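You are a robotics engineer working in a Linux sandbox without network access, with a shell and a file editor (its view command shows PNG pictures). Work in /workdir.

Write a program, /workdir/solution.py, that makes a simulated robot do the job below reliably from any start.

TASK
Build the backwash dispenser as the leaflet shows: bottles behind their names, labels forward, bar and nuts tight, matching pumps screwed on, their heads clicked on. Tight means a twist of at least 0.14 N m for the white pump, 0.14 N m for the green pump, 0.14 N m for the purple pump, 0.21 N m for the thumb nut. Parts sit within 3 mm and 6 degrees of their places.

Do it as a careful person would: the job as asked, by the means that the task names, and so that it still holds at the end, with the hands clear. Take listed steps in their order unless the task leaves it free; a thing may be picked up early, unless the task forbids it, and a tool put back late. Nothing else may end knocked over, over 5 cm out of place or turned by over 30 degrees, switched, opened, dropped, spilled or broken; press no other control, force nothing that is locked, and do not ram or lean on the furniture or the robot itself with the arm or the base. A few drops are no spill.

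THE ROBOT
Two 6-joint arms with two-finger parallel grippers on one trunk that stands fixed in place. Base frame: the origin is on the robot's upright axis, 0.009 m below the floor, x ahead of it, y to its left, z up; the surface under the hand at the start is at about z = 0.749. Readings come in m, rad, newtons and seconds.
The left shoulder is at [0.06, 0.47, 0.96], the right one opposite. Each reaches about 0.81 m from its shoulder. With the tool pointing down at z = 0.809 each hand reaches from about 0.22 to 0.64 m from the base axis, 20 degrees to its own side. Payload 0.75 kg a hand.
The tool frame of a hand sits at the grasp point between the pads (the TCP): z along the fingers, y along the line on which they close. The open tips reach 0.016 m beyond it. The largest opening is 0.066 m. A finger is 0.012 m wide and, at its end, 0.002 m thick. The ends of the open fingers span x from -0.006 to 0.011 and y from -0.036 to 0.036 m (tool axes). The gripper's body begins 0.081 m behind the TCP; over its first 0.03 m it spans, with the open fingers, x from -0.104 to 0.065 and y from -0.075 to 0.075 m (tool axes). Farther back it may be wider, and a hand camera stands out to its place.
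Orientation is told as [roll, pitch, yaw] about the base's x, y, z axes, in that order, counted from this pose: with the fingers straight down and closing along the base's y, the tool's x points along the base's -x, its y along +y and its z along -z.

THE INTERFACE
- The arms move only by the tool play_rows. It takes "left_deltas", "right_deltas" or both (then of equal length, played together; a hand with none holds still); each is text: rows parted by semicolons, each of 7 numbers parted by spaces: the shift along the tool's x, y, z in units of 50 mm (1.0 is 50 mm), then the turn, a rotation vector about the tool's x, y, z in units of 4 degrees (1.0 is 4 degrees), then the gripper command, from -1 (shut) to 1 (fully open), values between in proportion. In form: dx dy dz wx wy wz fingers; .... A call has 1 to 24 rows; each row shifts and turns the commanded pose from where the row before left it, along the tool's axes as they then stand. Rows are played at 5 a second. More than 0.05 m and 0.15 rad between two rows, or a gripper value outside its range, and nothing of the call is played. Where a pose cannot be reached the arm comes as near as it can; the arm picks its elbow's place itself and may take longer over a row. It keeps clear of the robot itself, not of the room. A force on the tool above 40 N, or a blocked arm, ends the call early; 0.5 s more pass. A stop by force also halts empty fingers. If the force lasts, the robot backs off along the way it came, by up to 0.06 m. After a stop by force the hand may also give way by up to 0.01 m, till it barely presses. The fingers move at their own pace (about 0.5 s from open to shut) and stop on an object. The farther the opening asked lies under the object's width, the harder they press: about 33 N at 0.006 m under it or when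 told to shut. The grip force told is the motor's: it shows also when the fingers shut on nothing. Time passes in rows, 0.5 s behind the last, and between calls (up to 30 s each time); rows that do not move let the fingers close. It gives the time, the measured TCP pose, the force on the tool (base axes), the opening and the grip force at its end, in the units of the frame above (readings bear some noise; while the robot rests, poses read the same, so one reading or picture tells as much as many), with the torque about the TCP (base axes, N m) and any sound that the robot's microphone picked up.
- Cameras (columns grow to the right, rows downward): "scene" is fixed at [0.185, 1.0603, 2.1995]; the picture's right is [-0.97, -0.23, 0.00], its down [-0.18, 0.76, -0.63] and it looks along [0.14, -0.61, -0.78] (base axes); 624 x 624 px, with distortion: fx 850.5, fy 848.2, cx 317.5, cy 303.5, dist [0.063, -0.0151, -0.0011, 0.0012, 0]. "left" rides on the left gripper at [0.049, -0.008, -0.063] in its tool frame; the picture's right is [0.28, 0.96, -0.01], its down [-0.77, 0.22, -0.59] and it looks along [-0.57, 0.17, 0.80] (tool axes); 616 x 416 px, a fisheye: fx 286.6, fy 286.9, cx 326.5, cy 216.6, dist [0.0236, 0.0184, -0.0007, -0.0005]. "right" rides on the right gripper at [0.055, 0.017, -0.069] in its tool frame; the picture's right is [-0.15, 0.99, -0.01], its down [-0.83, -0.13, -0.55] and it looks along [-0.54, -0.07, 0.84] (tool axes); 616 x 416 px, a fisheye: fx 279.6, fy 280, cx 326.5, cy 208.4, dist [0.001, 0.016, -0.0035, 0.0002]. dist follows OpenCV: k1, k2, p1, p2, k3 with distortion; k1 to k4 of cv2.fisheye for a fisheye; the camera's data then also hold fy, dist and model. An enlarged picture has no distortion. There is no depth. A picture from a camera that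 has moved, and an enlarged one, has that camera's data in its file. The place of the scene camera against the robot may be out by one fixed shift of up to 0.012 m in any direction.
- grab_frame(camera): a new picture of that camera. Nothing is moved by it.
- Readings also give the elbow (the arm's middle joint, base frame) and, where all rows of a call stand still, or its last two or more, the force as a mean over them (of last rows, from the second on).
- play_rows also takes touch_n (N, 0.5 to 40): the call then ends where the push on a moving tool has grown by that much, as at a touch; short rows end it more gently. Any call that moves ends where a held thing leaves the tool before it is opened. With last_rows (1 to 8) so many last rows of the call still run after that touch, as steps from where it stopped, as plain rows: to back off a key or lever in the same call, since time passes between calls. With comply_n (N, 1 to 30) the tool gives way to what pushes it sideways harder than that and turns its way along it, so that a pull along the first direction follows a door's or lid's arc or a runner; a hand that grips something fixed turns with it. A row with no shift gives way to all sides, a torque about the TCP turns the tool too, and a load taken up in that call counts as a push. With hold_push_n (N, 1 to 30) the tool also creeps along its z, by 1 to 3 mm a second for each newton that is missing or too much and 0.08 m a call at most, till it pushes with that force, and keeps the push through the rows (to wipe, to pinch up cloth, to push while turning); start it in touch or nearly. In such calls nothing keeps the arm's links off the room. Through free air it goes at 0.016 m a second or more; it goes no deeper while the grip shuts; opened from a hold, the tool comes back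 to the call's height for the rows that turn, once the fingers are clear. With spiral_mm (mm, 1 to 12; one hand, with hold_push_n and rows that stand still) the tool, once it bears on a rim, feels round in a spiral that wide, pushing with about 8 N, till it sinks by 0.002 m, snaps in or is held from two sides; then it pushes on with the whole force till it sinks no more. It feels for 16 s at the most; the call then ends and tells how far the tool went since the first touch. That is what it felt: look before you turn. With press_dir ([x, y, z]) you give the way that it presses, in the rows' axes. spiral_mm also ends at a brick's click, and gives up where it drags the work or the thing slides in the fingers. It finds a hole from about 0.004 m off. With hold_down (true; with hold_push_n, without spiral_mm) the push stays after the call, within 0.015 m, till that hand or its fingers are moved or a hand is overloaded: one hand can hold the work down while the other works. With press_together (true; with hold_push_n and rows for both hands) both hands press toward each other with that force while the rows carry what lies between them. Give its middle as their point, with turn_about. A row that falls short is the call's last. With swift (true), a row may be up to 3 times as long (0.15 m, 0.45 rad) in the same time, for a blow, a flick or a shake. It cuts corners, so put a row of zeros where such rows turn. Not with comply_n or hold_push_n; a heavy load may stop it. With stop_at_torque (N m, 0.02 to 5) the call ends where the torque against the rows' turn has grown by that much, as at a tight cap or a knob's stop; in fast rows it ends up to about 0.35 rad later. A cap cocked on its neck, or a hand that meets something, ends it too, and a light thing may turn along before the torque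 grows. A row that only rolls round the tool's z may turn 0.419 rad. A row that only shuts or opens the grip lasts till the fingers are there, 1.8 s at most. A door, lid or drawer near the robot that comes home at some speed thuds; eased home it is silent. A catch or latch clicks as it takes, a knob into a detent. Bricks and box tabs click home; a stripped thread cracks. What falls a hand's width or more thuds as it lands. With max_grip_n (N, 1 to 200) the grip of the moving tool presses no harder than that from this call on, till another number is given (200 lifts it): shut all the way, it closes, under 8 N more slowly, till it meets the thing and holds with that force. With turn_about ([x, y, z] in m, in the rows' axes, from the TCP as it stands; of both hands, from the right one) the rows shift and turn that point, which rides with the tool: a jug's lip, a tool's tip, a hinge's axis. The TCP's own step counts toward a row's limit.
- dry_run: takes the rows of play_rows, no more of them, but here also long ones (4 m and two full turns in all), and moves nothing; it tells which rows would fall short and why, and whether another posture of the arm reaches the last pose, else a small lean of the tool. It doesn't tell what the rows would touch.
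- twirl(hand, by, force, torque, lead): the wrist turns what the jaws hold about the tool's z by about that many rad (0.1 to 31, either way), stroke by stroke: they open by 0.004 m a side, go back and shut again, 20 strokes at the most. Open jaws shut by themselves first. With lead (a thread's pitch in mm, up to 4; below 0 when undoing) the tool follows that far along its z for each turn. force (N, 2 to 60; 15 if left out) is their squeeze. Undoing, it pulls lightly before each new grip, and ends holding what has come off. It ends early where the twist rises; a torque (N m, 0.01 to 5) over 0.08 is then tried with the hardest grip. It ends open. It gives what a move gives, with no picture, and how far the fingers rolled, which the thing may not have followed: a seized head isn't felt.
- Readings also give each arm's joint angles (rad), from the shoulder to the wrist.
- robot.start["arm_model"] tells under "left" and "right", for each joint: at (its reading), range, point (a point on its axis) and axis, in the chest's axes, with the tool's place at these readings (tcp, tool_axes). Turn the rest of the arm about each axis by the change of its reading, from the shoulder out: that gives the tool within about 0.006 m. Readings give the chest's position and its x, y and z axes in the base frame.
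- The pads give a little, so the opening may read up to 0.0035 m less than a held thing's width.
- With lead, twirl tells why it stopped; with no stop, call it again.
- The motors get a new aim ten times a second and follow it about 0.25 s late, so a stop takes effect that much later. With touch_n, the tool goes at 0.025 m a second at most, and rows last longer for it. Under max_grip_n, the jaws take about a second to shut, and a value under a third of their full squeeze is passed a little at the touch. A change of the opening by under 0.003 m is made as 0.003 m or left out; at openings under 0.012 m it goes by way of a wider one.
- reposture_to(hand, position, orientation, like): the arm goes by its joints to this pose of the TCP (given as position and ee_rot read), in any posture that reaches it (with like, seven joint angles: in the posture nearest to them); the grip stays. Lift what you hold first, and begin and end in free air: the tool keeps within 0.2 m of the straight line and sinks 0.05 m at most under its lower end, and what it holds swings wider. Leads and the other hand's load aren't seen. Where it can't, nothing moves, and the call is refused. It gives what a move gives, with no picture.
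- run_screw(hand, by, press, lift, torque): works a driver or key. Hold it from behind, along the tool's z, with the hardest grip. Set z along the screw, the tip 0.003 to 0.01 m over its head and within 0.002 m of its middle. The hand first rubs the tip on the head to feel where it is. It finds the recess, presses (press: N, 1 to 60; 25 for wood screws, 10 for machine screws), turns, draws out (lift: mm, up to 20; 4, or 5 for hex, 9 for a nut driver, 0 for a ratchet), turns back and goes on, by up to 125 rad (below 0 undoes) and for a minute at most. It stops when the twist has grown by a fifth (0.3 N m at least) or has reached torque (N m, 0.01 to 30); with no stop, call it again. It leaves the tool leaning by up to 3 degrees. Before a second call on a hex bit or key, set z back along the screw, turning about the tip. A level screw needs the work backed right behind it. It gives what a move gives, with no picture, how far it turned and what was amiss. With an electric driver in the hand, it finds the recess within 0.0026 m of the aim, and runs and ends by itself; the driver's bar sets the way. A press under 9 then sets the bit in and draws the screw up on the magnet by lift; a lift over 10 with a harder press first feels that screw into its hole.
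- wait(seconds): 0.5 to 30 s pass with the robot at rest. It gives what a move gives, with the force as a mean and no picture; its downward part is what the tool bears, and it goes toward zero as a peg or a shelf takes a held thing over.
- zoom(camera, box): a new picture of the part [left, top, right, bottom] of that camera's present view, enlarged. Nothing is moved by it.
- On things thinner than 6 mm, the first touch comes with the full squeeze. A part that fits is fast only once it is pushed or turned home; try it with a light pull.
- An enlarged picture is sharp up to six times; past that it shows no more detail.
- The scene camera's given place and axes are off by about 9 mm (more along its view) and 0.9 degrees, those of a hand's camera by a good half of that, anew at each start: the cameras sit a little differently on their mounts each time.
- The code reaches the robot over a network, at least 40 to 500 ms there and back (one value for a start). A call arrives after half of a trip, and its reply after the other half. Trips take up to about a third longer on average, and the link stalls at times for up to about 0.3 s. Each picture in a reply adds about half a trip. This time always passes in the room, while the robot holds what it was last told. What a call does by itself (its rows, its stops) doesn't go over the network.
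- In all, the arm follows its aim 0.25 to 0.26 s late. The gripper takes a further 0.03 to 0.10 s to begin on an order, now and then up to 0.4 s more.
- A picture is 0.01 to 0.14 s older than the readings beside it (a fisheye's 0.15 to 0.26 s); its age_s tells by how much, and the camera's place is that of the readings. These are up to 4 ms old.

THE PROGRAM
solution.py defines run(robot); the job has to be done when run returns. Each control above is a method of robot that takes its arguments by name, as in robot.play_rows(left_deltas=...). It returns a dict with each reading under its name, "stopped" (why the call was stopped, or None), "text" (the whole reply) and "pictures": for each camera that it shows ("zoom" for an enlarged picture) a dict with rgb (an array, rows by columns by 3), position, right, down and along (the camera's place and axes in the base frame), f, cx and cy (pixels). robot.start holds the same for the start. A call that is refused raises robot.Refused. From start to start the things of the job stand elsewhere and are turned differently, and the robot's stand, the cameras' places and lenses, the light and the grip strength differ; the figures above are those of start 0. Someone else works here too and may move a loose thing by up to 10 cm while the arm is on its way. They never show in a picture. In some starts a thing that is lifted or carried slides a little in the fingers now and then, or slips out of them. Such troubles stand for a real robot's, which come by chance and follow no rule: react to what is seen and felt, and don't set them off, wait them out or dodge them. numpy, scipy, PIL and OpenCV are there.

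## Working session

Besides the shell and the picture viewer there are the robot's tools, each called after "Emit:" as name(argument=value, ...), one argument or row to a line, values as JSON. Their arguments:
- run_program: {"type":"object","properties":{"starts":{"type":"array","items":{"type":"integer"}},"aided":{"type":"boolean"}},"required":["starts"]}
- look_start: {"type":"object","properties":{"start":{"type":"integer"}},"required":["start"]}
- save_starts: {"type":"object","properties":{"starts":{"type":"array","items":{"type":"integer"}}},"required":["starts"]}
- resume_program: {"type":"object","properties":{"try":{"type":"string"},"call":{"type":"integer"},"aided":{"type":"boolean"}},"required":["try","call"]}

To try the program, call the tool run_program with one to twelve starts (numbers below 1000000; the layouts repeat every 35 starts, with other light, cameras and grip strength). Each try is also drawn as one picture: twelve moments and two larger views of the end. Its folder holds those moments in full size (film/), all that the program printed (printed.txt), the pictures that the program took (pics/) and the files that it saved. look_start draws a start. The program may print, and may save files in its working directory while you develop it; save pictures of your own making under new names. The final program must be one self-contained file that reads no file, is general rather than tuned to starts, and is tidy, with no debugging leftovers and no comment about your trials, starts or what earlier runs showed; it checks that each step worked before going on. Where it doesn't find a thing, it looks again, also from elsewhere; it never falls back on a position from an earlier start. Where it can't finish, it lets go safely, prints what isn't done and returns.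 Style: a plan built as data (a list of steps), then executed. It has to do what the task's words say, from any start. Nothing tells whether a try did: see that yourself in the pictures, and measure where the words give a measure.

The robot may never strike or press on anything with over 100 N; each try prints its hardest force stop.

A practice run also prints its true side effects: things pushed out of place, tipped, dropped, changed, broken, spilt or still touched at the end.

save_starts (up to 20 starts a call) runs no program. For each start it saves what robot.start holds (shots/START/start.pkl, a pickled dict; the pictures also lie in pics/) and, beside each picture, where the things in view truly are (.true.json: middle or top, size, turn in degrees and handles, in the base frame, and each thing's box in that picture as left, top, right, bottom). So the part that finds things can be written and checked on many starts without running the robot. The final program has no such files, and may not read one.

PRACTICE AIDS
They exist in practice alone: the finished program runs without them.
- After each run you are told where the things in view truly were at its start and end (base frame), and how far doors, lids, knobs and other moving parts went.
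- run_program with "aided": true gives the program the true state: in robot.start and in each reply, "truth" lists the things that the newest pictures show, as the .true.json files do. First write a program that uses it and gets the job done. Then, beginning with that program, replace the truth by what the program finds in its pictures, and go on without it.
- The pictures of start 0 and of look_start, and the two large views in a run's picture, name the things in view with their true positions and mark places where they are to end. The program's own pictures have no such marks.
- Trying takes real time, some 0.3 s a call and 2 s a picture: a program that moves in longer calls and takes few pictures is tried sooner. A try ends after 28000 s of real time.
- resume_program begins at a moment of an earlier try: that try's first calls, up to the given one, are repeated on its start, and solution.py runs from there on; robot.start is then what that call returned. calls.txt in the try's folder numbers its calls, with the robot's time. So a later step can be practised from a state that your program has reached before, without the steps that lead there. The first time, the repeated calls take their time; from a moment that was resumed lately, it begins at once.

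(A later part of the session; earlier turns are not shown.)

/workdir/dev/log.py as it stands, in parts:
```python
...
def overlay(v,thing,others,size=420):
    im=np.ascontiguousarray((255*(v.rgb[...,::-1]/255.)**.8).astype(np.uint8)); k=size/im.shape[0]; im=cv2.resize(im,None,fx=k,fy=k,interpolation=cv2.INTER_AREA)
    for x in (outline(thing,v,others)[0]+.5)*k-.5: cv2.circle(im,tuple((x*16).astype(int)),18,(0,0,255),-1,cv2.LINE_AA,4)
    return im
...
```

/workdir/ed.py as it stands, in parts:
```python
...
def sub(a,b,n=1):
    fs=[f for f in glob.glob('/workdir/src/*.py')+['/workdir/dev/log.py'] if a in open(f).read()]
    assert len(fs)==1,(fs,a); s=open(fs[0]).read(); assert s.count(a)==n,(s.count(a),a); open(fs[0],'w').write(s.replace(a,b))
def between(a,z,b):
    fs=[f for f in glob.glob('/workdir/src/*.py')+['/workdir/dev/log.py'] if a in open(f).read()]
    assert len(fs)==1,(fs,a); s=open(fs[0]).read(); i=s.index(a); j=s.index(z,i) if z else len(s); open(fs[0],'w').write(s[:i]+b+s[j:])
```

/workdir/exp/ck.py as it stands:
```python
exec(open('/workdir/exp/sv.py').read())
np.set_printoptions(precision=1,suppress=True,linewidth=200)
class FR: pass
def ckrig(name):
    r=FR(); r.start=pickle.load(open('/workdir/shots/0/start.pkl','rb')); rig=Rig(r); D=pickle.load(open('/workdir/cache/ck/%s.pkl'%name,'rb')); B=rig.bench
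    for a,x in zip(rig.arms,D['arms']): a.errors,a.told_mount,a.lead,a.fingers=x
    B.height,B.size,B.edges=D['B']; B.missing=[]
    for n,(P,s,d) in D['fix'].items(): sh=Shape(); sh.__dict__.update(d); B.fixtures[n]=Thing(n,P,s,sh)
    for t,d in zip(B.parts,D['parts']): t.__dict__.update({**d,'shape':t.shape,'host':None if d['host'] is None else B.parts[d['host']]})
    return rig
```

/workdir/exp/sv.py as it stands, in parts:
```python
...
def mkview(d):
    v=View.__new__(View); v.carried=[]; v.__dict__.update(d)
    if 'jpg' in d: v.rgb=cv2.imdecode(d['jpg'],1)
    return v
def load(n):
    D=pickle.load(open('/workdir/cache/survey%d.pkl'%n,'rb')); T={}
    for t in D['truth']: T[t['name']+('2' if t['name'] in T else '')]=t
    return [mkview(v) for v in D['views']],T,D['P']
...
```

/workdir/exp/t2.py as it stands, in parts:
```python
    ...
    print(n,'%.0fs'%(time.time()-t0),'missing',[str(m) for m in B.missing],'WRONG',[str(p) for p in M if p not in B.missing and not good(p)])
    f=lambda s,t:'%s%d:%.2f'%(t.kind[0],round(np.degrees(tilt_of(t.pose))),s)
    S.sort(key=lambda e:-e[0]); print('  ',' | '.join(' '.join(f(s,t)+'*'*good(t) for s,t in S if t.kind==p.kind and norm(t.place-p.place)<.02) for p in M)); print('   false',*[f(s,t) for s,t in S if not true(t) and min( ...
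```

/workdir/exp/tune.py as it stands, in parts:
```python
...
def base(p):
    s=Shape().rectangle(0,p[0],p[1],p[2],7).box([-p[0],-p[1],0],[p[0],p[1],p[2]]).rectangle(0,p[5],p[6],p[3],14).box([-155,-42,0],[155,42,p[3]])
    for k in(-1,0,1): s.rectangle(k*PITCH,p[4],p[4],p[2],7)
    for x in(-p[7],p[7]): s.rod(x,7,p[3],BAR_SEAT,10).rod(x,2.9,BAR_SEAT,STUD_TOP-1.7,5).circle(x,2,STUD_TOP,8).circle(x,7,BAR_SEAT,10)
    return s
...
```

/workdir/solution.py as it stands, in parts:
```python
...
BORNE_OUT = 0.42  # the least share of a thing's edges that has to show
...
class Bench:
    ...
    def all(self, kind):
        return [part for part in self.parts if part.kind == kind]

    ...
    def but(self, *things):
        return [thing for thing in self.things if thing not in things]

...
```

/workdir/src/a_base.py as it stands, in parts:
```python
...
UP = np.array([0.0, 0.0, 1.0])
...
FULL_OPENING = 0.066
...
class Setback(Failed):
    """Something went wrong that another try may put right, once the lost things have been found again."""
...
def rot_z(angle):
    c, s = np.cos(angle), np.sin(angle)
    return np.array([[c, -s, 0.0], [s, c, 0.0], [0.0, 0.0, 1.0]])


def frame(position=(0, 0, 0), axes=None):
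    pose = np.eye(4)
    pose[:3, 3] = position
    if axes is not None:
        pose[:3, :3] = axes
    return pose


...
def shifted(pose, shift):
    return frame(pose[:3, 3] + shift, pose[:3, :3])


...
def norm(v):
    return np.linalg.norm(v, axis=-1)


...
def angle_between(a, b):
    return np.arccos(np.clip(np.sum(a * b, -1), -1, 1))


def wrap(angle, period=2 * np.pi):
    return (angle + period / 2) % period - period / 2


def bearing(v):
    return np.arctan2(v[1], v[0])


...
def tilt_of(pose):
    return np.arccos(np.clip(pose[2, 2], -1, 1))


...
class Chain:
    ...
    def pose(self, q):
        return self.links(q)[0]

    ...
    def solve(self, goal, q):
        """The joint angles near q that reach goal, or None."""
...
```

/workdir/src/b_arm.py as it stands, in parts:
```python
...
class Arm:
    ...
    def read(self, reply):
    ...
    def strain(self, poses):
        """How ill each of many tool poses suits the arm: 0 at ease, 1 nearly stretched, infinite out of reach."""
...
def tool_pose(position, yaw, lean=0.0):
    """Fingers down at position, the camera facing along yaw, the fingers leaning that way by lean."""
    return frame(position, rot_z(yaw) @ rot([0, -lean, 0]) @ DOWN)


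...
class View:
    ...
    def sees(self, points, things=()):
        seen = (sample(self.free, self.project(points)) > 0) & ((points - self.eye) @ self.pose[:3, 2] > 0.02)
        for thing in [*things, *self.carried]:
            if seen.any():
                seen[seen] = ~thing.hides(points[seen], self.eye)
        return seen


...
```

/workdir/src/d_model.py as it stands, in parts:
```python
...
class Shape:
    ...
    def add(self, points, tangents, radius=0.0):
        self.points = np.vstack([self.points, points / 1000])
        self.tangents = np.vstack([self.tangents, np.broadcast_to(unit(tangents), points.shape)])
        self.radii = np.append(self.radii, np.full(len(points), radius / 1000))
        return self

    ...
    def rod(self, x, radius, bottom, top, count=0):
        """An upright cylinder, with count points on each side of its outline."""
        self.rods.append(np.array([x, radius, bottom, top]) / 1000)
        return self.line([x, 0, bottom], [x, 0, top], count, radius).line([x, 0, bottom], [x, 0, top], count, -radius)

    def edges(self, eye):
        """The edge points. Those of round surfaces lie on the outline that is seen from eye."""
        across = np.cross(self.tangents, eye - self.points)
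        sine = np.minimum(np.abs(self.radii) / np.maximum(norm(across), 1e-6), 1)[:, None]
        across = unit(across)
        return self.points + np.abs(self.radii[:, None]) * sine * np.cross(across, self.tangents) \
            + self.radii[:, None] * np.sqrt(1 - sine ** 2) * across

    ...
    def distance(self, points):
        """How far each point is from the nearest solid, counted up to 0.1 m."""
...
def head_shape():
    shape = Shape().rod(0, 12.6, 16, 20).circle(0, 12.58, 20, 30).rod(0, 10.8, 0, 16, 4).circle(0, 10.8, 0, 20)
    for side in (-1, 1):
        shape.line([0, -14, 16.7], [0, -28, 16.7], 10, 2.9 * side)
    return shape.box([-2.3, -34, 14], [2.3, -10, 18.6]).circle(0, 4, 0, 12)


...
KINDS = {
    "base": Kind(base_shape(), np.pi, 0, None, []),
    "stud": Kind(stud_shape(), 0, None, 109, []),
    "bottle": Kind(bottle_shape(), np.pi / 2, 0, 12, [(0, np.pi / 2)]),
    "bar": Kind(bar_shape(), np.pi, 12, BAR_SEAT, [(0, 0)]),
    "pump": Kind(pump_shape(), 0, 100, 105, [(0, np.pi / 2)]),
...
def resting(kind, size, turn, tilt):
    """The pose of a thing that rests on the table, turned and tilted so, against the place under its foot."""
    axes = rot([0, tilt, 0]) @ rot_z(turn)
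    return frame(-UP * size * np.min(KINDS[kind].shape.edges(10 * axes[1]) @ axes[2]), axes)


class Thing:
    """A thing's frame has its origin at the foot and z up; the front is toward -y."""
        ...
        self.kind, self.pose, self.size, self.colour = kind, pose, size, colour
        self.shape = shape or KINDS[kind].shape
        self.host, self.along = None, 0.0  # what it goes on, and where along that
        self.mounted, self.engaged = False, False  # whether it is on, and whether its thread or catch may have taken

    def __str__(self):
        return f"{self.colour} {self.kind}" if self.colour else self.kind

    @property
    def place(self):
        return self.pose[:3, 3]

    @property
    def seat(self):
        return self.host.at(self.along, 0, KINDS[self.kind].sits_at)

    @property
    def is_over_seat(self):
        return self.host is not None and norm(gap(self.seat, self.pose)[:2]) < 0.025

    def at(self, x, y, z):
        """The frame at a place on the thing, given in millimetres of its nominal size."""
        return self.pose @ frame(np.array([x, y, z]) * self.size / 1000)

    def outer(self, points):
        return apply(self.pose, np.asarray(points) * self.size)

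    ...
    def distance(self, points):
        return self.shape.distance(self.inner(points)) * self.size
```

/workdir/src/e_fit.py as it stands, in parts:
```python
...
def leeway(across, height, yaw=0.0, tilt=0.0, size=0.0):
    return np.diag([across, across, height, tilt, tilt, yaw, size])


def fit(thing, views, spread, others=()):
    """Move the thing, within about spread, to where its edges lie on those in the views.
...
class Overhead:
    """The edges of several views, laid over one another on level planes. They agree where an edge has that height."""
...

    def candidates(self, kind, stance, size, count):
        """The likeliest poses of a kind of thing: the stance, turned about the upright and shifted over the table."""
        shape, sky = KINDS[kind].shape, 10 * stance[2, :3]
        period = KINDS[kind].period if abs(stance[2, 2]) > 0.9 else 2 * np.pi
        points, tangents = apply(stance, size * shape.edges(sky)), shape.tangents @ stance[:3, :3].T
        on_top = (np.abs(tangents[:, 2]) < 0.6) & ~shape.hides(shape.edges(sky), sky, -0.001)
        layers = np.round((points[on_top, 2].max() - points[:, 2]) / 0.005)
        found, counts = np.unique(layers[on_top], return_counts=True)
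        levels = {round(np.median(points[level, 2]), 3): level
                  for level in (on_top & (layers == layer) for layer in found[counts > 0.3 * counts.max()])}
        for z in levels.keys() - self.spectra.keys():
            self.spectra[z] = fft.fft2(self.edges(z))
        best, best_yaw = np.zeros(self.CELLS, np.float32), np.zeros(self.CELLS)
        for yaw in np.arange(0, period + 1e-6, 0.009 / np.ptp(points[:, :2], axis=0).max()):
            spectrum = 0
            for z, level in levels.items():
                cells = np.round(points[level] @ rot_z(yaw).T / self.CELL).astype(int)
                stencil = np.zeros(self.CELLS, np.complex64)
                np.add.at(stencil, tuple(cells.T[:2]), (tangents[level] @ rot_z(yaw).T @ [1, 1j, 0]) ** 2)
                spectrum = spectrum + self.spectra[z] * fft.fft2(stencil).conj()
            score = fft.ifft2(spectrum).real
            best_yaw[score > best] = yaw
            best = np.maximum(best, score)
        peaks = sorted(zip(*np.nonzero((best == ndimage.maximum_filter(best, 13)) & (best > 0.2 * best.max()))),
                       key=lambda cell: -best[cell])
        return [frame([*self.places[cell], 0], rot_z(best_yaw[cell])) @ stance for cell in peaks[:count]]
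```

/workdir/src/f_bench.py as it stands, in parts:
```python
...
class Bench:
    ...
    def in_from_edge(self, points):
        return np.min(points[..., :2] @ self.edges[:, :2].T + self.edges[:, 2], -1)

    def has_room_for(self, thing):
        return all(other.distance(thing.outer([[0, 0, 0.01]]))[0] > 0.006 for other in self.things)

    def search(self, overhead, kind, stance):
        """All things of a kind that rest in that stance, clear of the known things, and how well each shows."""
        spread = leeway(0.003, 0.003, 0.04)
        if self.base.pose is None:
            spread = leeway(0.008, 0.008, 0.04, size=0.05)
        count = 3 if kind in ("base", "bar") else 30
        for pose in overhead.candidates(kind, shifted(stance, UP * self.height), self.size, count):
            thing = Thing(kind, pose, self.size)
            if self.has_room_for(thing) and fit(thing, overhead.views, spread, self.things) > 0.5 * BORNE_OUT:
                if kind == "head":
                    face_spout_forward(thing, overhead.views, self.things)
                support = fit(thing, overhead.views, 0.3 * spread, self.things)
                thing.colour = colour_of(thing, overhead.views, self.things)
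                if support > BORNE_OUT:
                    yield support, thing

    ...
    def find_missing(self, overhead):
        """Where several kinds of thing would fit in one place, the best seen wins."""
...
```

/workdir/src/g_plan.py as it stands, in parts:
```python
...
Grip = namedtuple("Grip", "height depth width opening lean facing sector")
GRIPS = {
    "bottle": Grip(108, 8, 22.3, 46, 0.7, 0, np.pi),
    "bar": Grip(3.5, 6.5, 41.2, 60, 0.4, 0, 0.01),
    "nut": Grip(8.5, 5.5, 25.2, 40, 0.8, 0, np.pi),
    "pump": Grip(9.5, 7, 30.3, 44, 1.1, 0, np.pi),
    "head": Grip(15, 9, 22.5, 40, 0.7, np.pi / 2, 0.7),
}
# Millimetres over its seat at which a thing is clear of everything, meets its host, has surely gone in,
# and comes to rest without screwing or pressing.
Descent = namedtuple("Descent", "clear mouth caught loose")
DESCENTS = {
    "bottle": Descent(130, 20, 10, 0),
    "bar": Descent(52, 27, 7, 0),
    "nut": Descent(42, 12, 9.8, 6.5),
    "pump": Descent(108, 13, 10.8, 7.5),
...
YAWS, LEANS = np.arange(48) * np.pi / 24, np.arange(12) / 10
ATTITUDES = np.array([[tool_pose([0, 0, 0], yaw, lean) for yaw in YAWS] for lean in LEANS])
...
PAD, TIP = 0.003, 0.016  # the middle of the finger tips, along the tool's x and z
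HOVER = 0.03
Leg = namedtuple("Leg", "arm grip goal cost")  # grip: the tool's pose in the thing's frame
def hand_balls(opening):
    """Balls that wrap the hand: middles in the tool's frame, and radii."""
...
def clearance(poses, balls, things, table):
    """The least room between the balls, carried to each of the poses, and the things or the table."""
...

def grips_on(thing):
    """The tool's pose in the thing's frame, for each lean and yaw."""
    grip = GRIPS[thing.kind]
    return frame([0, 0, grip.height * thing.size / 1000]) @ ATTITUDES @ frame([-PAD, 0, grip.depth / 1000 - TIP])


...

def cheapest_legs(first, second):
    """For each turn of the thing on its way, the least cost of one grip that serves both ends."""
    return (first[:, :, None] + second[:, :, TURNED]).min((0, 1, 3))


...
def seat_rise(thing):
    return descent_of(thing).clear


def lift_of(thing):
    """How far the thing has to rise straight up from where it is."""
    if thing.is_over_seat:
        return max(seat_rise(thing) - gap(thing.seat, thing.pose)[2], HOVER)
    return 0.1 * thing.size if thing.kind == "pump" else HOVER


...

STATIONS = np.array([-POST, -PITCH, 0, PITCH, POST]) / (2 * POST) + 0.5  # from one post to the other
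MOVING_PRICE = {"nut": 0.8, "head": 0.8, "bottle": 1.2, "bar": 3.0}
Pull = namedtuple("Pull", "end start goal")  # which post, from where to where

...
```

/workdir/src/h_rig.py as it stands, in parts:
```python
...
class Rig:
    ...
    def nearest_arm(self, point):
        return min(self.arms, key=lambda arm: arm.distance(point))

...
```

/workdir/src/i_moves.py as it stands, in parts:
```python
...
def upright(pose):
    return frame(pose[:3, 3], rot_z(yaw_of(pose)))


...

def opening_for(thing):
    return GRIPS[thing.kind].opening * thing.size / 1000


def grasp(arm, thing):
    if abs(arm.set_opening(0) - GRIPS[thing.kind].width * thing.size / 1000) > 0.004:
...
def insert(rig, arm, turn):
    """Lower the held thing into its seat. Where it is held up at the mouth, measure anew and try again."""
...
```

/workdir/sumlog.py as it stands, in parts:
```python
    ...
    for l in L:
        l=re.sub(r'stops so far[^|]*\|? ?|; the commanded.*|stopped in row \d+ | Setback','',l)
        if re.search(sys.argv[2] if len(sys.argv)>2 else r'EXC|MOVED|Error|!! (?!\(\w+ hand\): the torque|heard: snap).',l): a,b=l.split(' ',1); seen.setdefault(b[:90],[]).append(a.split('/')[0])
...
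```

View /workdir/v/t3.png

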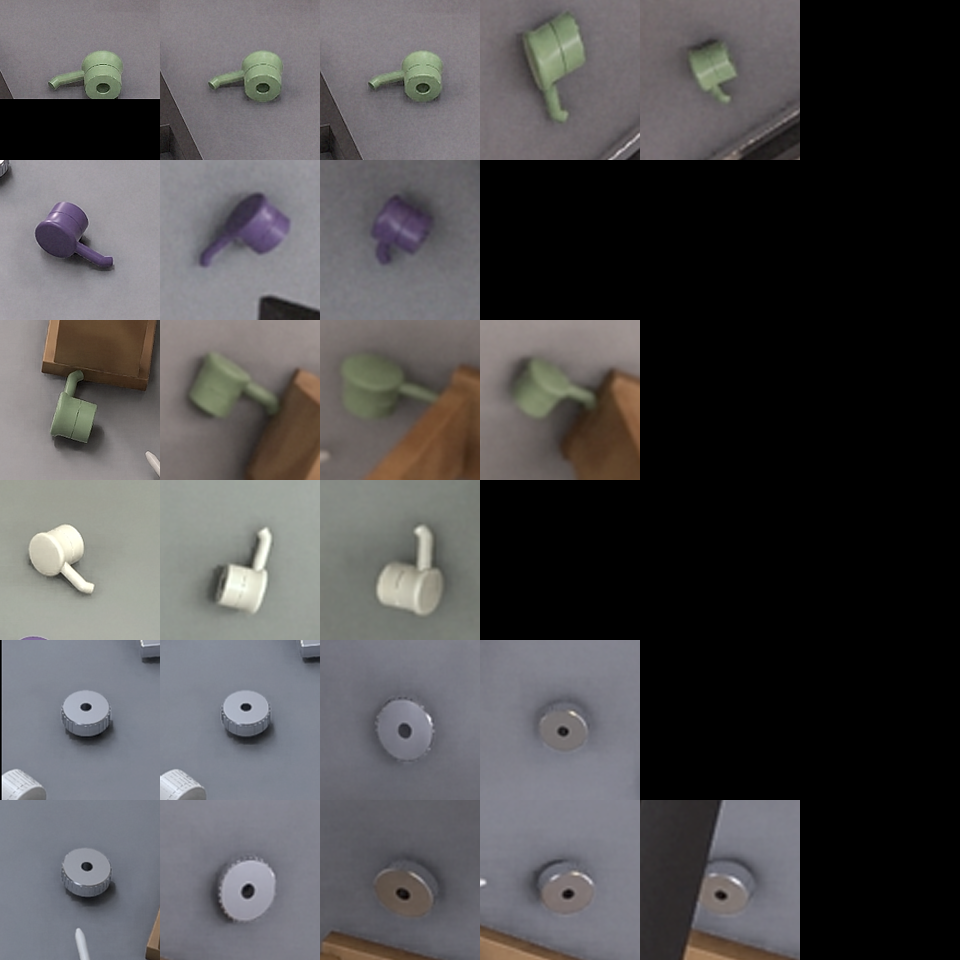

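```bash
cd /workdir && cat > exp/t4.py <<'E'
exec(open('/workdir/exp/ck.py').read())
rows=[]
for n,name in [(35,'green'),(36,'purple'),(38,'green'),(39,'white')]:
    D=pickle.load(open('/workdir/cache/drop%d.pkl'%n,'rb')); V=[mkview(v) for v in D['views']]; rig=ckrig('%d_9999.0'%n); B=rig.bench
    B.missing=B.all('head')+B.all('nut')+B.all('pump')[:2]+B.all('bottle')[:2]; O=Overhead(V)
    c=np.array([t for t in D['truth'] if name in t['name'] and 'head' in t['name']][0]['centre']); best=(0,None)
    for fall in KINDS['head'].falls[:2]:
        st=shifted(resting('head',B.size,*fall),UP*B.height); C=list(O.candidates('head',st,B.size,300))
        print(n,[(k,int(np.degrees(bearing(p[:,2])))) for k,p in enumerate(C) if norm(p[:3,3]-c)<.03],end=' ')
        for yaw in np.arange(0,6.28,.3):
            t=Thing('head',frame(axes=rot_z(yaw))@st,B.size); t.pose=shifted(t.pose,(c-t.outer([0,-.0112,.0105]))*[1,1,0]); s=fit(t,V,leeway(.004,.002,.15),B.things)
            if s>best[0]: best=s,t,fall
    s,t,fall=best; s2=fit(t,V,leeway(.001,.002,.05,.05),B.things); print('best',s,s2,fall,np.degrees(bearing(t.pose[:,2])),'tilt',tilt_of(t.pose),'turn',-bearing(-t.pose[2]),(t.place[2]-B.height)*1e3/B.size, st[2,3]-B.height)
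    rows.append(np.hstack([overlay(v,[t],t,240) for v in sorted([v for v in V if v.sees(c[None])[0]],key=lambda v:-v.f/norm(v.eye-c))[-3:]]))
cv2.imwrite('/workdir/v/t3.png',np.vstack(rows))
E
python3 exp/t4.py
```

```text
35 [(92, 113), (255, 99)] 35 [(38, -60), (117, 113)] best 0.7312379578941227 0.7302882640758767 (2.8415926535897933, 1.48) -72.34742612220701 tilt 1.496226806779873 turn 2.8638977404911135 10.537156609878906 0.01010669677460685
36 [(197, -131), (215, 174), (244, 13), (258, 0)] 36 [(55, -131), (244, 0)] best 0.6251312011366834 0.6596000709940377 (2.8415926535897933, 1.48) -133.69641775864608 tilt 1.5240936996510124 turn 2.832648390457521 11.022134753478577 0.010718970664640004
38 [(71, 54)] 38 [(146, 40), (147, -115), (185, 54)] best 0.6201344179921605 0.6685577434778616 (0.3, 1.48) 139.58308058112124 tilt 1.4649611253930028 turn 0.18159194198391163 10.946503261018275 0.010585032858511867
39 [(233, 69), (280, 27)] 39 [(31, 55)] best 0.8075631144024237 0.828120373171886 (2.8415926535897933, 1.48) 61.59275525332501 tilt 1.4687767676220866 turn 2.818915749096784 11.82303467740681 0.010381496953282943
```

View /workdir/v/t3.png

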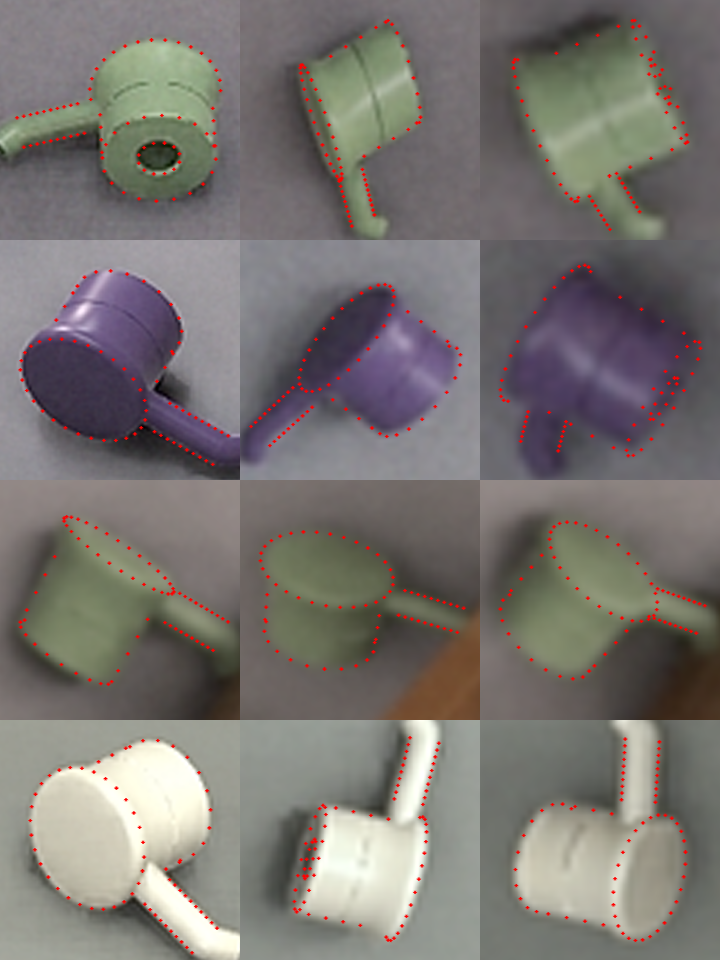

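```bash
cd /workdir && cat ed.py && cat > /tmp/e.py <<'E'
from ed import *
sub('''    def candidates(self, kind, stance, size, count):
        """The likeliest poses of a kind of thing: the stance, turned about the upright and shifted over the table."""''','''    def candidates(self, kind, stance, size):
        """Likely poses of a kind of thing, best first: the stance, turned about the upright and shifted about."""''')
sub('''        return [frame([*self.places[cell], 0], rot_z(best_yaw[cell])) @ stance for cell in peaks[:count]]''','''        return (frame([*self.places[cell], 0], rot_z(best_yaw[cell])) @ stance for cell in peaks)''')
sub('''        count = 3 if kind in ("base", "bar") else 30
        for pose in overhead.candidates(kind, shifted(stance, UP * self.height), self.size, count):
            thing = Thing(kind, pose, self.size)
            if self.has_room_for(thing) and fit(thing, overhead.views, spread, self.things) > 0.5 * BORNE_OUT:''','''        poses = overhead.candidates(kind, shifted(stance, UP * self.height), self.size)
        trials = filter(self.has_room_for, (Thing(kind, pose, self.size) for pose in poses))
        for thing in itertools.islice(trials, 3 if kind in ("base", "bar") else 20):
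            if fit(thing, overhead.views, spread, self.things) > 0.5 * BORNE_OUT:''')
sub('''        return np.min(points[..., :2] @ self.edges[:, :2].T + self.edges[:, 2], -1)''','''        return np.min(points[..., :2] @ self.edges[:, :2].T + self.edges[:, 2], -1, initial=1.0)''')
sub('''        return all(other.distance(thing.outer([[0, 0, 0.01]]))[0] > 0.006 for other in self.things)''','''        core = thing.outer([[0, 0, 0.01]])
        return self.in_from_edge(core)[0] > -0.02 and all(other.distance(core)[0] > 0.006 for other in self.things)''')
sub('''                np.add.at(stencil, tuple(cells.T[:2]), (tangents[level] @ rot_z(yaw).T @ [1, 1j, 0]) ** 2)''','''                np.add.at(stencil, tuple(cells.T[:2]), strokes[level] * np.exp(2j * yaw))''')
sub('''        best, best_yaw = np.zeros(self.CELLS, np.float32), np.zeros(self.CELLS)
''','''        strokes = (tangents @ [1, 1j, 0]) ** 2
        grain = strokes[np.any(list(levels.values()), axis=0)].mean()
        strokes *= 1 - (abs(sky[2]) < 9) * (strokes * grain.conj()).real  # so that a mere line doesn't pass for it
        best, best_yaw = np.zeros(self.CELLS, np.float32), np.zeros(self.CELLS)
''')
sub('''.rod(0, 10.8, 0, 16, 4)''','''.rod(0, 10.8, 0, 16, 6)''')
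E
PYTHONPATH=. python3 /tmp/e.py; sed -i 's/C=list(O.candidates(.head.,st,B.size,300))/C=[p for p in O.candidates("head",st,B.size) if B.has_room_for(Thing("head",p,B.size))]/; s/for yaw in np.arange(0,6.28,.3)/for yaw in [0]/' exp/t4.py; python3 exp/t4.py | sed 's/best.*//'
```

```text
import glob
def sub(a,b,n=1):
    fs=[f for f in glob.glob('/workdir/src/*.py')+['/workdir/dev/log.py'] if a in open(f).read()]
    assert len(fs)==1,(fs,a); s=open(fs[0]).read(); assert s.count(a)==n,(s.count(a),a); open(fs[0],'w').write(s.replace(a,b))
def between(a,z,b):
    fs=[f for f in glob.glob('/workdir/src/*.py')+['/workdir/dev/log.py'] if a in open(f).read()]
    assert len(fs)==1,(fs,a); s=open(fs[0]).read(); i=s.index(a); j=s.index(z,i) if z else len(s); open(fs[0],'w').write(s[:i]+b+s[j:])
35 [(1, 113), (11, -75)] 35 [(0, -75), (1, 113)] 
36 [(34, -118), (68, 174), (72, 13), (107, 147)] 36 [(3, -131), (135, 0), (169, 120)] 
38 [(1, 136), (3, 54)] 38 [(23, 40), (70, -115), (88, -60)] 
39 [(34, -40), (87, 69), (119, -27)] 39 [(2, 69), (60, -179)] 
```

```bash
cd /workdir && cat > /tmp/e.py <<'E'
from ed import *
sub('''        spread = leeway(0.003, 0.003, 0.04)
        if self.base.pose is None:''','''        spread = leeway(0.003, 0.003, 0.04) if stance[2, 2] > 0.9 else leeway(0.003, 0.001, 0.08)
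        if self.base.pose is None:''')
E
PYTHONPATH=. python3 /tmp/e.py; sed -i "s/f=lambda s,t:'%s%d:%.2f'%(t.kind\[0\],round(np.degrees(tilt_of(t.pose))),s)/f=lambda s,t:'%s%d:%.2f(%.0f)'%(t.kind[0],round(np.degrees(tilt_of(t.pose))),s,1e3*(t.outer(t.shape.edges(t.inner(t.place+[0,10,0])))[:,2].min()-B.height))/" exp/t2.py; (python3 exp/t2.py 0 > /tmp/a0 2>&1 & python3 exp/t2.py 1 > /tmp/a1 2>&1; wait; cat /tmp/a0 /tmp/a1 | cut -c1-520)
```

```text
35 75s missing [] WRONG []
   h180:0.85(1)* h0:0.51(0) | h85:0.73(-0)* h0:0.47(-0) h85:0.47(3)* | h0:0.77(-0)* h85:0.46(1) | n0:0.74(0)* n180:0.49(2) | n0:0.70(-0)* n180:0.49(3) | p90:0.70(-0)* | p90:0.64(0)* | b0:0.69(0)* | b90:0.73(-0)*
   false h85:0.55(0) n90:0.51(0) b90:0.50(-0) h85:0.49(-12) n180:0.49(1) n90:0.48(-1)
37 69s missing [] WRONG []
   h85:0.75(-0)* h180:0.54(2) | h180:0.73(0)* | h0:0.71(-0)* | n0:0.75(0)* n180:0.48(3) | n0:0.68(0)* | p90:0.65(-1)* p90:0.65(-1)* | p90:0.62(0)* | b90:0.72(-0)* | b90:0.62(-0)*
   false n90:0.64(0) n90:0.55(-0) n180:0.51(-0) n90:0.50(2) h180:0.43(0) n90:0.42(-0)
39 71s missing [] WRONG []
   h85:0.82(1)* | h180:0.74(0)* | h180:0.73(1)* h85:0.45(-1) h85:0.45(-3) | n0:0.79(1)* n180:0.50(1) n90:0.49(2) | n0:0.74(0)* n180:0.47(0) | p90:0.70(0)* | p90:0.59(1)* | b0:0.57(0)* | b90:0.64(1)*
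   false n180:0.57(0) p90:0.44(-1) h85:0.43(3)
36 66s missing ['white pump', 'green pump'] WRONG []
   h0:0.80(-1)* | h180:0.75(-0)* | h85:0.63(-1)* | n0:0.72(0)* n180:0.46(-0) n90:0.44(-0) | n0:0.72(0)* |  |  | b90:0.68(-0)* | b90:0.66(0)*
   false n180:0.62(-0) n90:0.59(-0) n180:0.50(0) n0:0.46(-7) h85:0.44(-3) b90:0.42(-0)
38 72s missing [] WRONG []
   h85:0.75(0)* | h85:0.61(2)* | h0:0.69(-1)* | n0:0.73(-0)* n180:0.45(2) | n0:0.65(0)* | p90:0.56(-1)* | p90:0.51(-0)* | b90:0.72(0)* | b90:0.72(-0)*
   false n180:0.51(0) h85:0.48(-14) h85:0.48(-0) b90:0.48(-0) b90:0.45(0)
40 76s missing ['white pump'] WRONG []
   h180:0.76(1)* | h180:0.70(0)* | h0:0.82(0)* h85:0.57(-2) | n0:0.73(0)* n180:0.52(2) | n0:0.71(0)* n180:0.51(4) |  | p90:0.68(-1)* p90:0.67(-0)* | b90:0.70(1)* | b90:0.62(1)*
   false n0:0.64(-2) h85:0.61(-13) h85:0.56(-1) n90:0.53(-0) b90:0.47(0) n90:0.45(-0)
```

```bash
cd /workdir && grep -E "END (white|green|purple) pump \[|DROP.*pump" runs/040_start{36,40}/log.txt | cut -c1-150; grep -h "dropped\|fell" runs/038_start5[13]/printed.txt | head -5; ./lg 038 51 0 2000 'EXC|MOVED|!!|STEP' | head -30
```

```text
runs/040_start36/log.txt:214/332 DROP white pump [ 442.1 -458.1  745.1] h0.06
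runs/040_start36/log.txt:242/371 DROP green pump [ 330.6 -238.2  745.1] h0.10
runs/040_start36/log.txt:322/488 END white pump [0.569, -0.624, 0.754] -141.0 90 [0.731, 0.776]
runs/040_start36/log.txt:322/488 END green pump [0.02, -0.585, 0.014] 76.0 90 [-0.005, 0.033]
runs/040_start36/log.txt:322/488 END purple pump [0.622, -0.332, 0.813] 78.0 0 [0.754, 0.873]
runs/040_start40/log.txt:213/314 DROP white pump [ 500.3 -400.1  751.5] h0.06
runs/040_start40/log.txt:241/348 DROP green pump [ 362.6 -265.8  751.5] h0.04
runs/040_start40/log.txt:322/458 END white pump [0.069, -0.427, 0.022] -88.0 90 [0.001, 0.043]
runs/040_start40/log.txt:322/458 END green pump [0.354, -0.237, 0.762] -153.0 90 [0.74, 0.785]
runs/040_start40/log.txt:322/458 END purple pump [0.598, -0.454, 0.822] 120.0 0 [0.762, 0.881]
0 STEP 0 find the parts cpu0
61 STEP 1 find the bottles' labels cpu23
61 STEP 2 bring the base within reach cpu23
121 STEP 3 read the names on the base cpu28
128 STEP 4 stand the white bottle behind its name cpu35
229 STEP 5 stand the green bottle behind its name cpu37
307 STEP 6 stand the purple bottle behind its name cpu38
365 STEP 7 lay the locking bar on cpu38
387 !! stopped in row 1 (left hand): the held thing left the tool
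388 EXC Setback the bar slipped out of the fingers
415 STEP 7 lay the locking bar on cpu41
469 STEP 8 screw thumb nut 1 tight cpu42
495 !! heard: thud | stopped in row 10 (right hand): the held thing left the tool
496 EXC Setback the nut slipped out of the fingers
524 STEP 8 screw thumb nut 1 tight cpu44
524 EXC Failed no grip takes the nut to its seat
```

```bash
cd /workdir && for f in runs/0*/log.txt; do grep -H -B4 "held thing left" $f | sed -E 's/ +/ /g; s/runs.//; s/.log.txt//; s/stops so far[^|]*\| //' | grep -E "pick|left the tool|lower m|grasp" | tail -3| cut -c1-140; done; cat slides.py | head -30
```

```text
032_start45:146/264 !! stopped in row 6 (right hand): the held thing left the tool; the commanded pose is now the measured one
032_start45-167/295 lower m12.0 0.3/21.4 0.4/17.8 0.9/13.8 1.2/11.0 1.4/10.8 0.5/10.0 0.8/8.1 1.1/4.5 1.2/1.0 1.9/-1.8 F [3.7 2.6 1.6]
032_start45:170/301 !! stopped in row 6 (right hand): the held thing left the tool; the commanded pose is now the measured one
033_start7-118/201 lower m12.0 0.7/21.5 0.4/17.3 0.2/16.1 0.8/15.1 1.0/13.1 0.5/11.2 0.6/10.7 0.4/9.3 0.6/7.5 0.9/4.3 0.5/0.1 F [-7.4 6.1 0.
033_start7:123/211 !! stopped in row 4 (left hand): the held thing left the tool; the commanded pose is now the measured one
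037_start51-448/614 lower m12.0 1.7/23.1 1.0/19.2 1.7/17.7 0.5/15.5 0.4/14.1 1.2/12.0 0.6/11.9 0.5/10.0 0.2/8.7 0.3/7.1 0.4/4.6 1.0/4.4 1.2/
037_start51-449/615 grasp w40.1 g33 [547. 427. 763.8] T[552 429 748] y179 t0
037_start51:453/620 !! stopped in row 5 (left hand): the held thing left the tool; the commanded pose is now the measured one
037_start53:332/449 !! stopped in row 6 (left hand): the held thing left the tool; the commanded pose is now the measured one
037_start53-562/759 grasp w23.4 g30 [ 390.9 -131.7 858.2] T[ 391 -133 845] y-89 t0
037_start53:574/769 !! stopped in row 1 (right hand): the held thing left the tool; the commanded pose is now the measured one
037_start55-905/1228 lower m12.0 0.5/25.7 0.5/21.6 0.0/18.2 0.2/16.3 0.2/14.2 0.2/12.4 0.3/11.3 0.7/9.6 0.8/8.6 0.7/5.4 1.5/2.4 1.4/-0.5 F [
037_start55-906/1230 grasp w24.4 g26 [322.4 89. 856.4] T[322 91 842] y-15 t0
037_start55:922/1244 !! stopped in row 1 (left hand): the held thing left the tool; the commanded pose is now the measured one
037_start56-155/240 lower m12.0 1.2/21.0 0.2/17.1 0.4/16.0 0.8/15.6 0.4/14.1 0.2/12.7 0.2/10.5 1.5/8.2 0.7/4.7 0.3/2.5 0.2/0.6 0.3/-1.3 F [-
037_start56:160/248 !! stopped in row 4 (right hand): the held thing left the tool; the commanded pose is now the measured one
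038_start51-489/635 lower m12.0 0.5/21.8 0.5/18.2 1.6/15.7 0.1/15.1 0.3/14.1 0.1/13.0 0.3/11.4 0.9/10.4 0.9/8.9 0.4/5.6 2.2/3.3 1.4/-0.0 F [
038_start51-490/636 grasp w25.0 g33 [ 288.1 -311.8 763.4] T[ 295 -312 752] y-61 t0
038_start51:495/644 !! heard: thud | stopped in row 10 (right hand): the held thing left the tool; the commanded pose is now the measured on
038_start53-296/385 lower m12.0 0.8/22.1 0.8/19.1 0.4/16.1 0.7/16.1 0.3/14.6 0.1/13.0 0.2/11.6 0.4/10.6 0.4/8.1 1.2/4.0 0.3/0.9 0.3/-0.3 F [
038_start53-297/386 grasp w20.4 g30 [492. 140.4 844.3] T[492 142 792] y-70 t0
038_start53:301/392 !! stopped in row 7 (left hand): the held thing left the tool; the commanded pose is now the measured one
038_start64:175/254 !! stopped in row 2 (right hand): the held thing left the tool; the commanded pose is now the measured one
import re,glob,sys,numpy as np
for d in sorted(sum([glob.glob('/workdir/runs/%s_start*'%a) for a in sys.argv[1:]],[])):
    held=None; n=0
    for l in open(d+'/log.txt'):
        m=re.search(r' pick (.*?) (left|right)',l)
        if m: held=m[1]; got=False; n+=1
        if 'grasp w' in l and got is False: got=True
        elif ' lower ' in l and held and got: got=None
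        m=re.search(r'fit#\d+ (.*?) \d\.\d\d +(NO)? *\[(.*?)\]',l)
        if m and m[1]==held and got:
            v=np.array(m[3].split(),float)
            if abs(v[2])>1.5 or np.abs(v[3:]).max()>60: print(d[14:],l.split('/')[0],held,v)
        if not held: got=None
```

```bash
cd /workdir && cat > /tmp/e.py <<'E'
from ed import *
sub('''    "head": Grip(15, 9, 22.5, 40, 0.7, np.pi / 2, 0.7),
}
''','''    "head": Grip(15, 9, 22.5, 40, 0.7, np.pi / 2, 0.7),
}
FALLEN_GRIPS = {
    "bottle": GRIPS["bottle"]._replace(height=58, depth=10, width=49.6, opening=72),
    "nut": GRIPS["nut"]._replace(depth=4),
    "pump": GRIPS["pump"],
    "head": GRIPS["head"]._replace(height=2.5, depth=3.5, width=19.5, opening=36),
}
''')
between('''def grips_on(thing):''','''def cheapest_legs''','''def grip_for(thing):
    return (FALLEN_GRIPS if thing.has_fallen else GRIPS)[thing.kind]


def opening_for(thing):
    return min(grip_for(thing).opening * thing.size / 1000, FULL_OPENING)


def grips_on(thing, attitudes=ATTITUDES):
    """The tool's pose in the thing's frame, for each attitude."""
    grip = grip_for(thing)
    return frame([0, 0, grip.height * thing.size / 1000]) @ attitudes @ frame([-PAD, 0, grip.depth / 1000 - TIP])


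def tool_costs(rig, thing, tools, rise, obstacles=None, extra=0.0):
    """For each arm, how ill each tool pose serves to take or put the thing. Without obstacles, only the reach counts."""
    raised = frame(UP * rise) @ tools
    costs = np.array([0.7 * arm.strain(tools) + 0.3 * arm.strain(raised) for arm in rig.arms])
    costs += angle_between(tools[..., :3, 2], -UP) ** 2 + extra
    usable = np.isfinite(costs).any(0)
    if obstacles is not None:
        way = np.array([frame(UP * height) for height in (0.005, min(rise, HOVER))])[:, None] @ tools[usable]
        balls = hand_balls(opening_for(thing))
        table = rig.bench.height + np.where(balls[:, 2] > -0.02, -0.008, 0.005)  # only the finger tips may graze it
        room = clearance(way, balls, obstacles, table).min(0)
        costs[:, usable] += np.where(room > 0, 4 * np.maximum(1 - room / 0.008, 0) ** 2, np.inf)
    return costs


def grip_costs(rig, thing, pose, rise, obstacles=None):
    """How ill each grip (arm, lean, yaw) suits the thing when it stands at pose."""
    grip = GRIPS[thing.kind]
    off = np.abs(wrap(YAWS - grip.facing, np.pi)) / grip.sector
    extra = np.where((off <= 1) & (LEANS[:, None] <= grip.lean), 0.2 * off ** 2 * (grip.sector < 1), np.inf)
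    return tool_costs(rig, thing, pose @ grips_on(thing), rise, obstacles, extra)


''')
sub('''def opening_for(thing):
    return GRIPS[thing.kind].opening * thing.size / 1000


''','')
sub('''    return 0.1 * thing.size if thing.kind == "pump" else HOVER''','''    return 0.1 * thing.size if thing.kind == "pump" and not thing.has_fallen else HOVER''')
sub('''

STATIONS =''','''

def roomy_places(rig, thing):
    """Places on the table that are far from all else, and handy for the arm that is nearest to the thing."""
    bench = rig.bench
    places = np.stack(np.meshgrid(np.arange(0.28, 0.6, 0.04), np.arange(-0.56, 0.57, 0.04), bench.height), -1).reshape(-1, 3)
    room = np.min([bench.in_from_edge(places)] + [other.distance(places + UP * 0.01) for other in bench.but(thing)], 0)
    stretch = np.maximum(rig.nearest_arm(thing.place).distance(places) - 0.5, 0)
    return places[np.argsort(0.5 * stretch + 0.05 * norm(places - thing.place) - room)[:14]]


def tipping_legs(rig, thing, turn, tilts):
    """Ways to tip a fallen thing about the line on which the fingers close, to each tilt that it can rest with.

    The tilts rise from 0. Each way's cost includes that of the further ways that it takes to get the thing upright.
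    """
    others, places = rig.bench.but(thing), roomy_places(rig, thing)
    body = np.insert(thing.shape.edges(np.ones(3))[::5] * thing.size, 3, 0.01, 1)
    grips = grips_on(thing, np.array([tool_pose([0, 0, 0], side - turn, lean)
                                      for side in (0, np.pi) for lean in np.arange(-np.pi, np.pi, 0.05)]))
    first, onward = tool_costs(rig, thing, thing.pose @ grips, HOVER, others), None
    for tilt in tilts:
        stance, rise = resting(thing.kind, thing.size, turn, tilt), HOVER
        goals = np.array([frame(place, rot_z(yaw)) @ stance for place in places for yaw in YAWS[::2]])
        goals = goals[(clearance(goals, body, others, 0) > 0) & (rig.bench.in_from_edge((goals @ grips[0])[:, :3, 3]) > 0.03)]
        if thing.kind == "pump" and tilt == 0:  # it can stand only in its seat
            goals, rise = np.array([thing.seat @ frame(axes=rot_z(yaw)) for yaw in YAWS]), seat_rise(thing)
        if not len(goals):
            return
        costs = tool_costs(rig, thing, goals[:, None] @ grips, rise, others)
        costs += (5 + (costs + onward).min((0, 2)) if tilt else norm(goals[:, :3, 3] - thing.seat[:3, 3]))[:, None]
        onward, costs = costs.min(1, keepdims=True), costs + first[:, None]
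        hand, goal, grip = np.unravel_index(costs.argmin(), costs.shape)
        yield Leg(rig.arms[hand], grips[grip], goals[goal], costs.min())


def righting_leg(rig, thing):
    """The first of the ways that get a fallen thing upright."""
    kind = KINDS[thing.kind]
    tilts = sorted({0} | {tilt for _, tilt in kind.falls if tilt < tilt_of(thing.pose) + 0.7})
    if tilts[-1] < 2:
        turns = [-bearing(-thing.pose[2])]
    else:
        turns = [turn for turn, tilt in kind.falls if tilt < 2] if kind.period else YAWS[:24:3]
    legs = [leg for turn in turns for leg in tipping_legs(rig, thing, turn, tilts) if np.isfinite(leg.cost)]
    if not legs:
        raise Setback(f"no grip gets at the fallen {thing}", thing)
    return min(legs, key=lambda leg: leg.cost)


STATIONS =''')
sub('''    @property
    def is_over_seat(self):''','''    @property
    def has_fallen(self):
        return tilt_of(self.pose) > 0.8

    @property
    def is_over_seat(self):''')
E
PYTHONPATH=. python3 /tmp/e.py; cat > exp/t5.py <<'E'
exec(open('/workdir/exp/ck.py').read())
import os
for n in list(range(35,41))[int(sys.argv[1])::2]:
    D=pickle.load(open('/workdir/cache/drop%d.pkl'%n,'rb')); rig=ckrig('%d_9999.0'%n); B=rig.bench
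    M=B.all('head')+B.all('nut')+B.all('pump')[:2]+B.all('bottle')[:2]; f='/workdir/cache/dropposes%d.pkl'%n
    if not os.path.exists(f):
        V=[mkview(v) for v in D['views']]; B.missing=list(M); B.find_missing(Overhead(V)); pickle.dump([None if m in B.missing else m.pose for m in M],open(f,'wb'))
    B.missing=[]
    for m,P in zip(M,pickle.load(open(f,'rb'))):
        if P is None: B.missing.append(m)
        else: m.pose=P
    M[3].pose=frame([*M[3].place[:2],B.height])@resting('nut',B.size,0,np.pi)
    for m in M:
        if m in B.missing or not m.has_fallen: continue
        P=m.pose; out='%d %s t%.1f r%.2f:'%(n,m.kind,tilt_of(P),rig.nearest_arm(m.place).distance(m.place)); t0=time.time()
        try:
          for k in range(4):
            if not m.has_fallen: break
            L=righting_leg(rig,m); ln=lambda T:-np.arcsin(T[2,0])
            out+=' | %s c%.1f %.2f>%.2f t%.1f'%(L.arm.hand[0],L.cost,ln(m.pose@L.grip),ln(L.goal@L.grip),tilt_of(L.goal))+'!'*(L.arm.solve(m.pose@L.grip) is None)+'?'*(L.arm.solve(L.goal@L.grip) is None); m.pose=L.goal
        except Setback as e: out+=' NONE'
        m.pose=P; print(out,'%.0fs'%(time.time()-t0))
E
(python3 exp/t5.py 0 > /tmp/a0 2>&1 & python3 exp/t5.py 1 > /tmp/a1 2>&1; wait; cat /tmp/a0 /tmp/a1 | cut -c1-220)
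```

```text
Still running in the background as job /tmp/bash_jobs.1000/dcac083b4463 (pid 28677).
```

```bash
sleep 200; cat /tmp/a0 /tmp/a1 | cut -c1-200; ps aux | grep t5 | head -3; ls /workdir/cache/dropposes*
```

```text
35 head t3.1 r0.38: | r c8.6 -0.78>0.88 t1.5 | r c1.6 0.84>-0.64 t0.0 20s
35 head t1.5 r0.55: | r c6.9 0.19>0.19 t1.5 | r c1.4 0.84>-0.64 t0.0 11s
35 nut t3.1 r0.48: | r c13.4 0.00>0.00 t3.1 | r c8.3 -0.68>0.89 t1.6 | r c1.9 0.88>-0.69 t0.0 134s
35 pump t1.6 r0.38: | l c2.8 0.78>-0.79 t0.0 3s
35 pump t1.6 r0.28: NONE 2s
35 bottle t1.6 r0.42: | l c3.2 -0.31>1.26 t0.0 4s
37 head t1.5 r0.38: | r c1.8 0.84>-0.64 t0.0 8s
37 head t3.1 r0.51: | r c13.2 0.05>0.05 t3.1 | r c8.1 0.95>-0.71 t1.5 | r c1.4 0.84>-0.64 t0.0 46s
37 nut t3.1 r0.48: | r c8.3 0.85>-0.72 t1.6 | r c1.7 -0.71>0.86 t0.0 106s
37 pump t1.6 r0.40: | r c9.3 -0.01>-0.01 t1.6 | l c4.2 0.93>0.88 t1.6! | l c0.0 -0.02>-0.02 t1.6 | l c0.0 -0.02>-0.02 t1.6 10s
37 pump t1.6 r0.45: NONE 3s
37 bottle t1.6 r0.42: | l c2.3 -0.76>0.81 t0.0 4s
37 bottle t1.6 r0.48: | l c2.0 0.63>-0.94 t0.0 4s
39 head t1.5 r0.34: | r c1.4 -0.72>0.76 t0.0 4s
39 head t3.1 r0.51: | r c9.2 -0.73>0.93 t1.5 | r c1.5 0.84>-0.64 t0.0 20s
39 head t3.1 r0.37: | r c8.7 -0.73>0.93 t1.5 | r c1.6 0.84>-0.64 t0.0 20s
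39 nut t3.1 r0.43: | r c8.3 -0.68>0.89 t1.6 | r c1.8 -0.71>0.86 t0.0 63s
39 pump t1.6 r0.43: | r c6.7 -0.01>-0.01 t1.6 | l c1.6 0.63>-0.94 t0.0 6s
39 pump t1.6 r0.36: | r c5.4 0.09>0.09 t1.6 | l c0.3 0.03>0.03 t1.6 | l c1.1 -0.22>-0.22 t1.6 | l c1.1 -0.22>-0.22 t1.6 12s
39 bottle t1.6 r0.41: | l c2.7 -0.21>1.36 t0.0 4s
36 head t3.1 r0.42: | r c11.2 0.90>-0.76 t1.5 | r c1.5 0.84>-0.64 t0.0 22s
36 head t1.5 r0.33: | r c6.6 -0.01>-0.01 t1.5 | r c1.5 -0.72>0.76 t0.0 9s
36 nut t3.1 r0.33: | r c8.2 -0.68>0.89 t1.6 | r c1.7 0.88>-0.69 t0.0 62s
36 bottle t1.6 r0.33: | l c2.1 -0.76>0.81 t0.0 3s
36 bottle t1.6 r0.50: | l c7.9 0.44>0.44 t1.6 | l c1.9 0.73>-0.84 t0.0 7s
38 head t1.5 r0.47: | r c2.4 -0.67>0.81 t0.0 5s
38 head t1.5 r0.47: | r c9.4 -0.71>-0.71 t1.5 | r c1.4 0.84>-0.64 t0.0 13s
38 nut t3.1 r0.41: | r c8.4 -0.68>0.89 t1.6 | r c1.8 0.88>-0.69 t0.0 99s
38 pump t1.6 r0.31: NONE 3s
38 pump t1.6 r0.50: NONE 3s
38 bottle t1.6 r0.49: | l c2.0 0.68>-0.89 t0.0 4s
38 bottle t1.6 r0.45: | l c1.9 0.73>-0.84 t0.0 4s
40 head t3.1 r0.43: | r c8.2 0.95>-0.71 t1.5 | r c1.4 -0.72>0.76 t0.0 18s
40 head t3.1 r0.36: | r c13.3 -0.03>-0.03 t3.1 | r c8.3 0.95>-0.71 t1.5 | r c1.5 -0.72>0.76 t0.0 40s
40 nut t3.1 r0.42: | r c8.3 0.85>-0.72 t1.6 | r c1.9 -0.71>0.86 t0.0 76s
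40 pump t1.6 r0.38: | l c4.9 0.83>0.83 t1.6! | l c0.5 -0.02>-0.02 t1.6 | l c0.5 -0.02>-0.02 t1.6 | l c0.5 -0.02>-0.02 t1.6 8s
40 bottle t1.6 r0.47: | l c1.9 -0.76>0.81 t0.0 3s
40 bottle t1.6 r0.46: | l c4.5 0.98>-0.59 t0.0 3s
agent    28714  0.0  0.0   4320  2640 ?        S    22:57   0:00 grep t5
/workdir/cache/dropposes35.pkl
/workdir/cache/dropposes36.pkl
/workdir/cache/dropposes37.pkl
/workdir/cache/dropposes38.pkl
/workdir/cache/dropposes39.pkl
/workdir/cache/dropposes40.pkl
```

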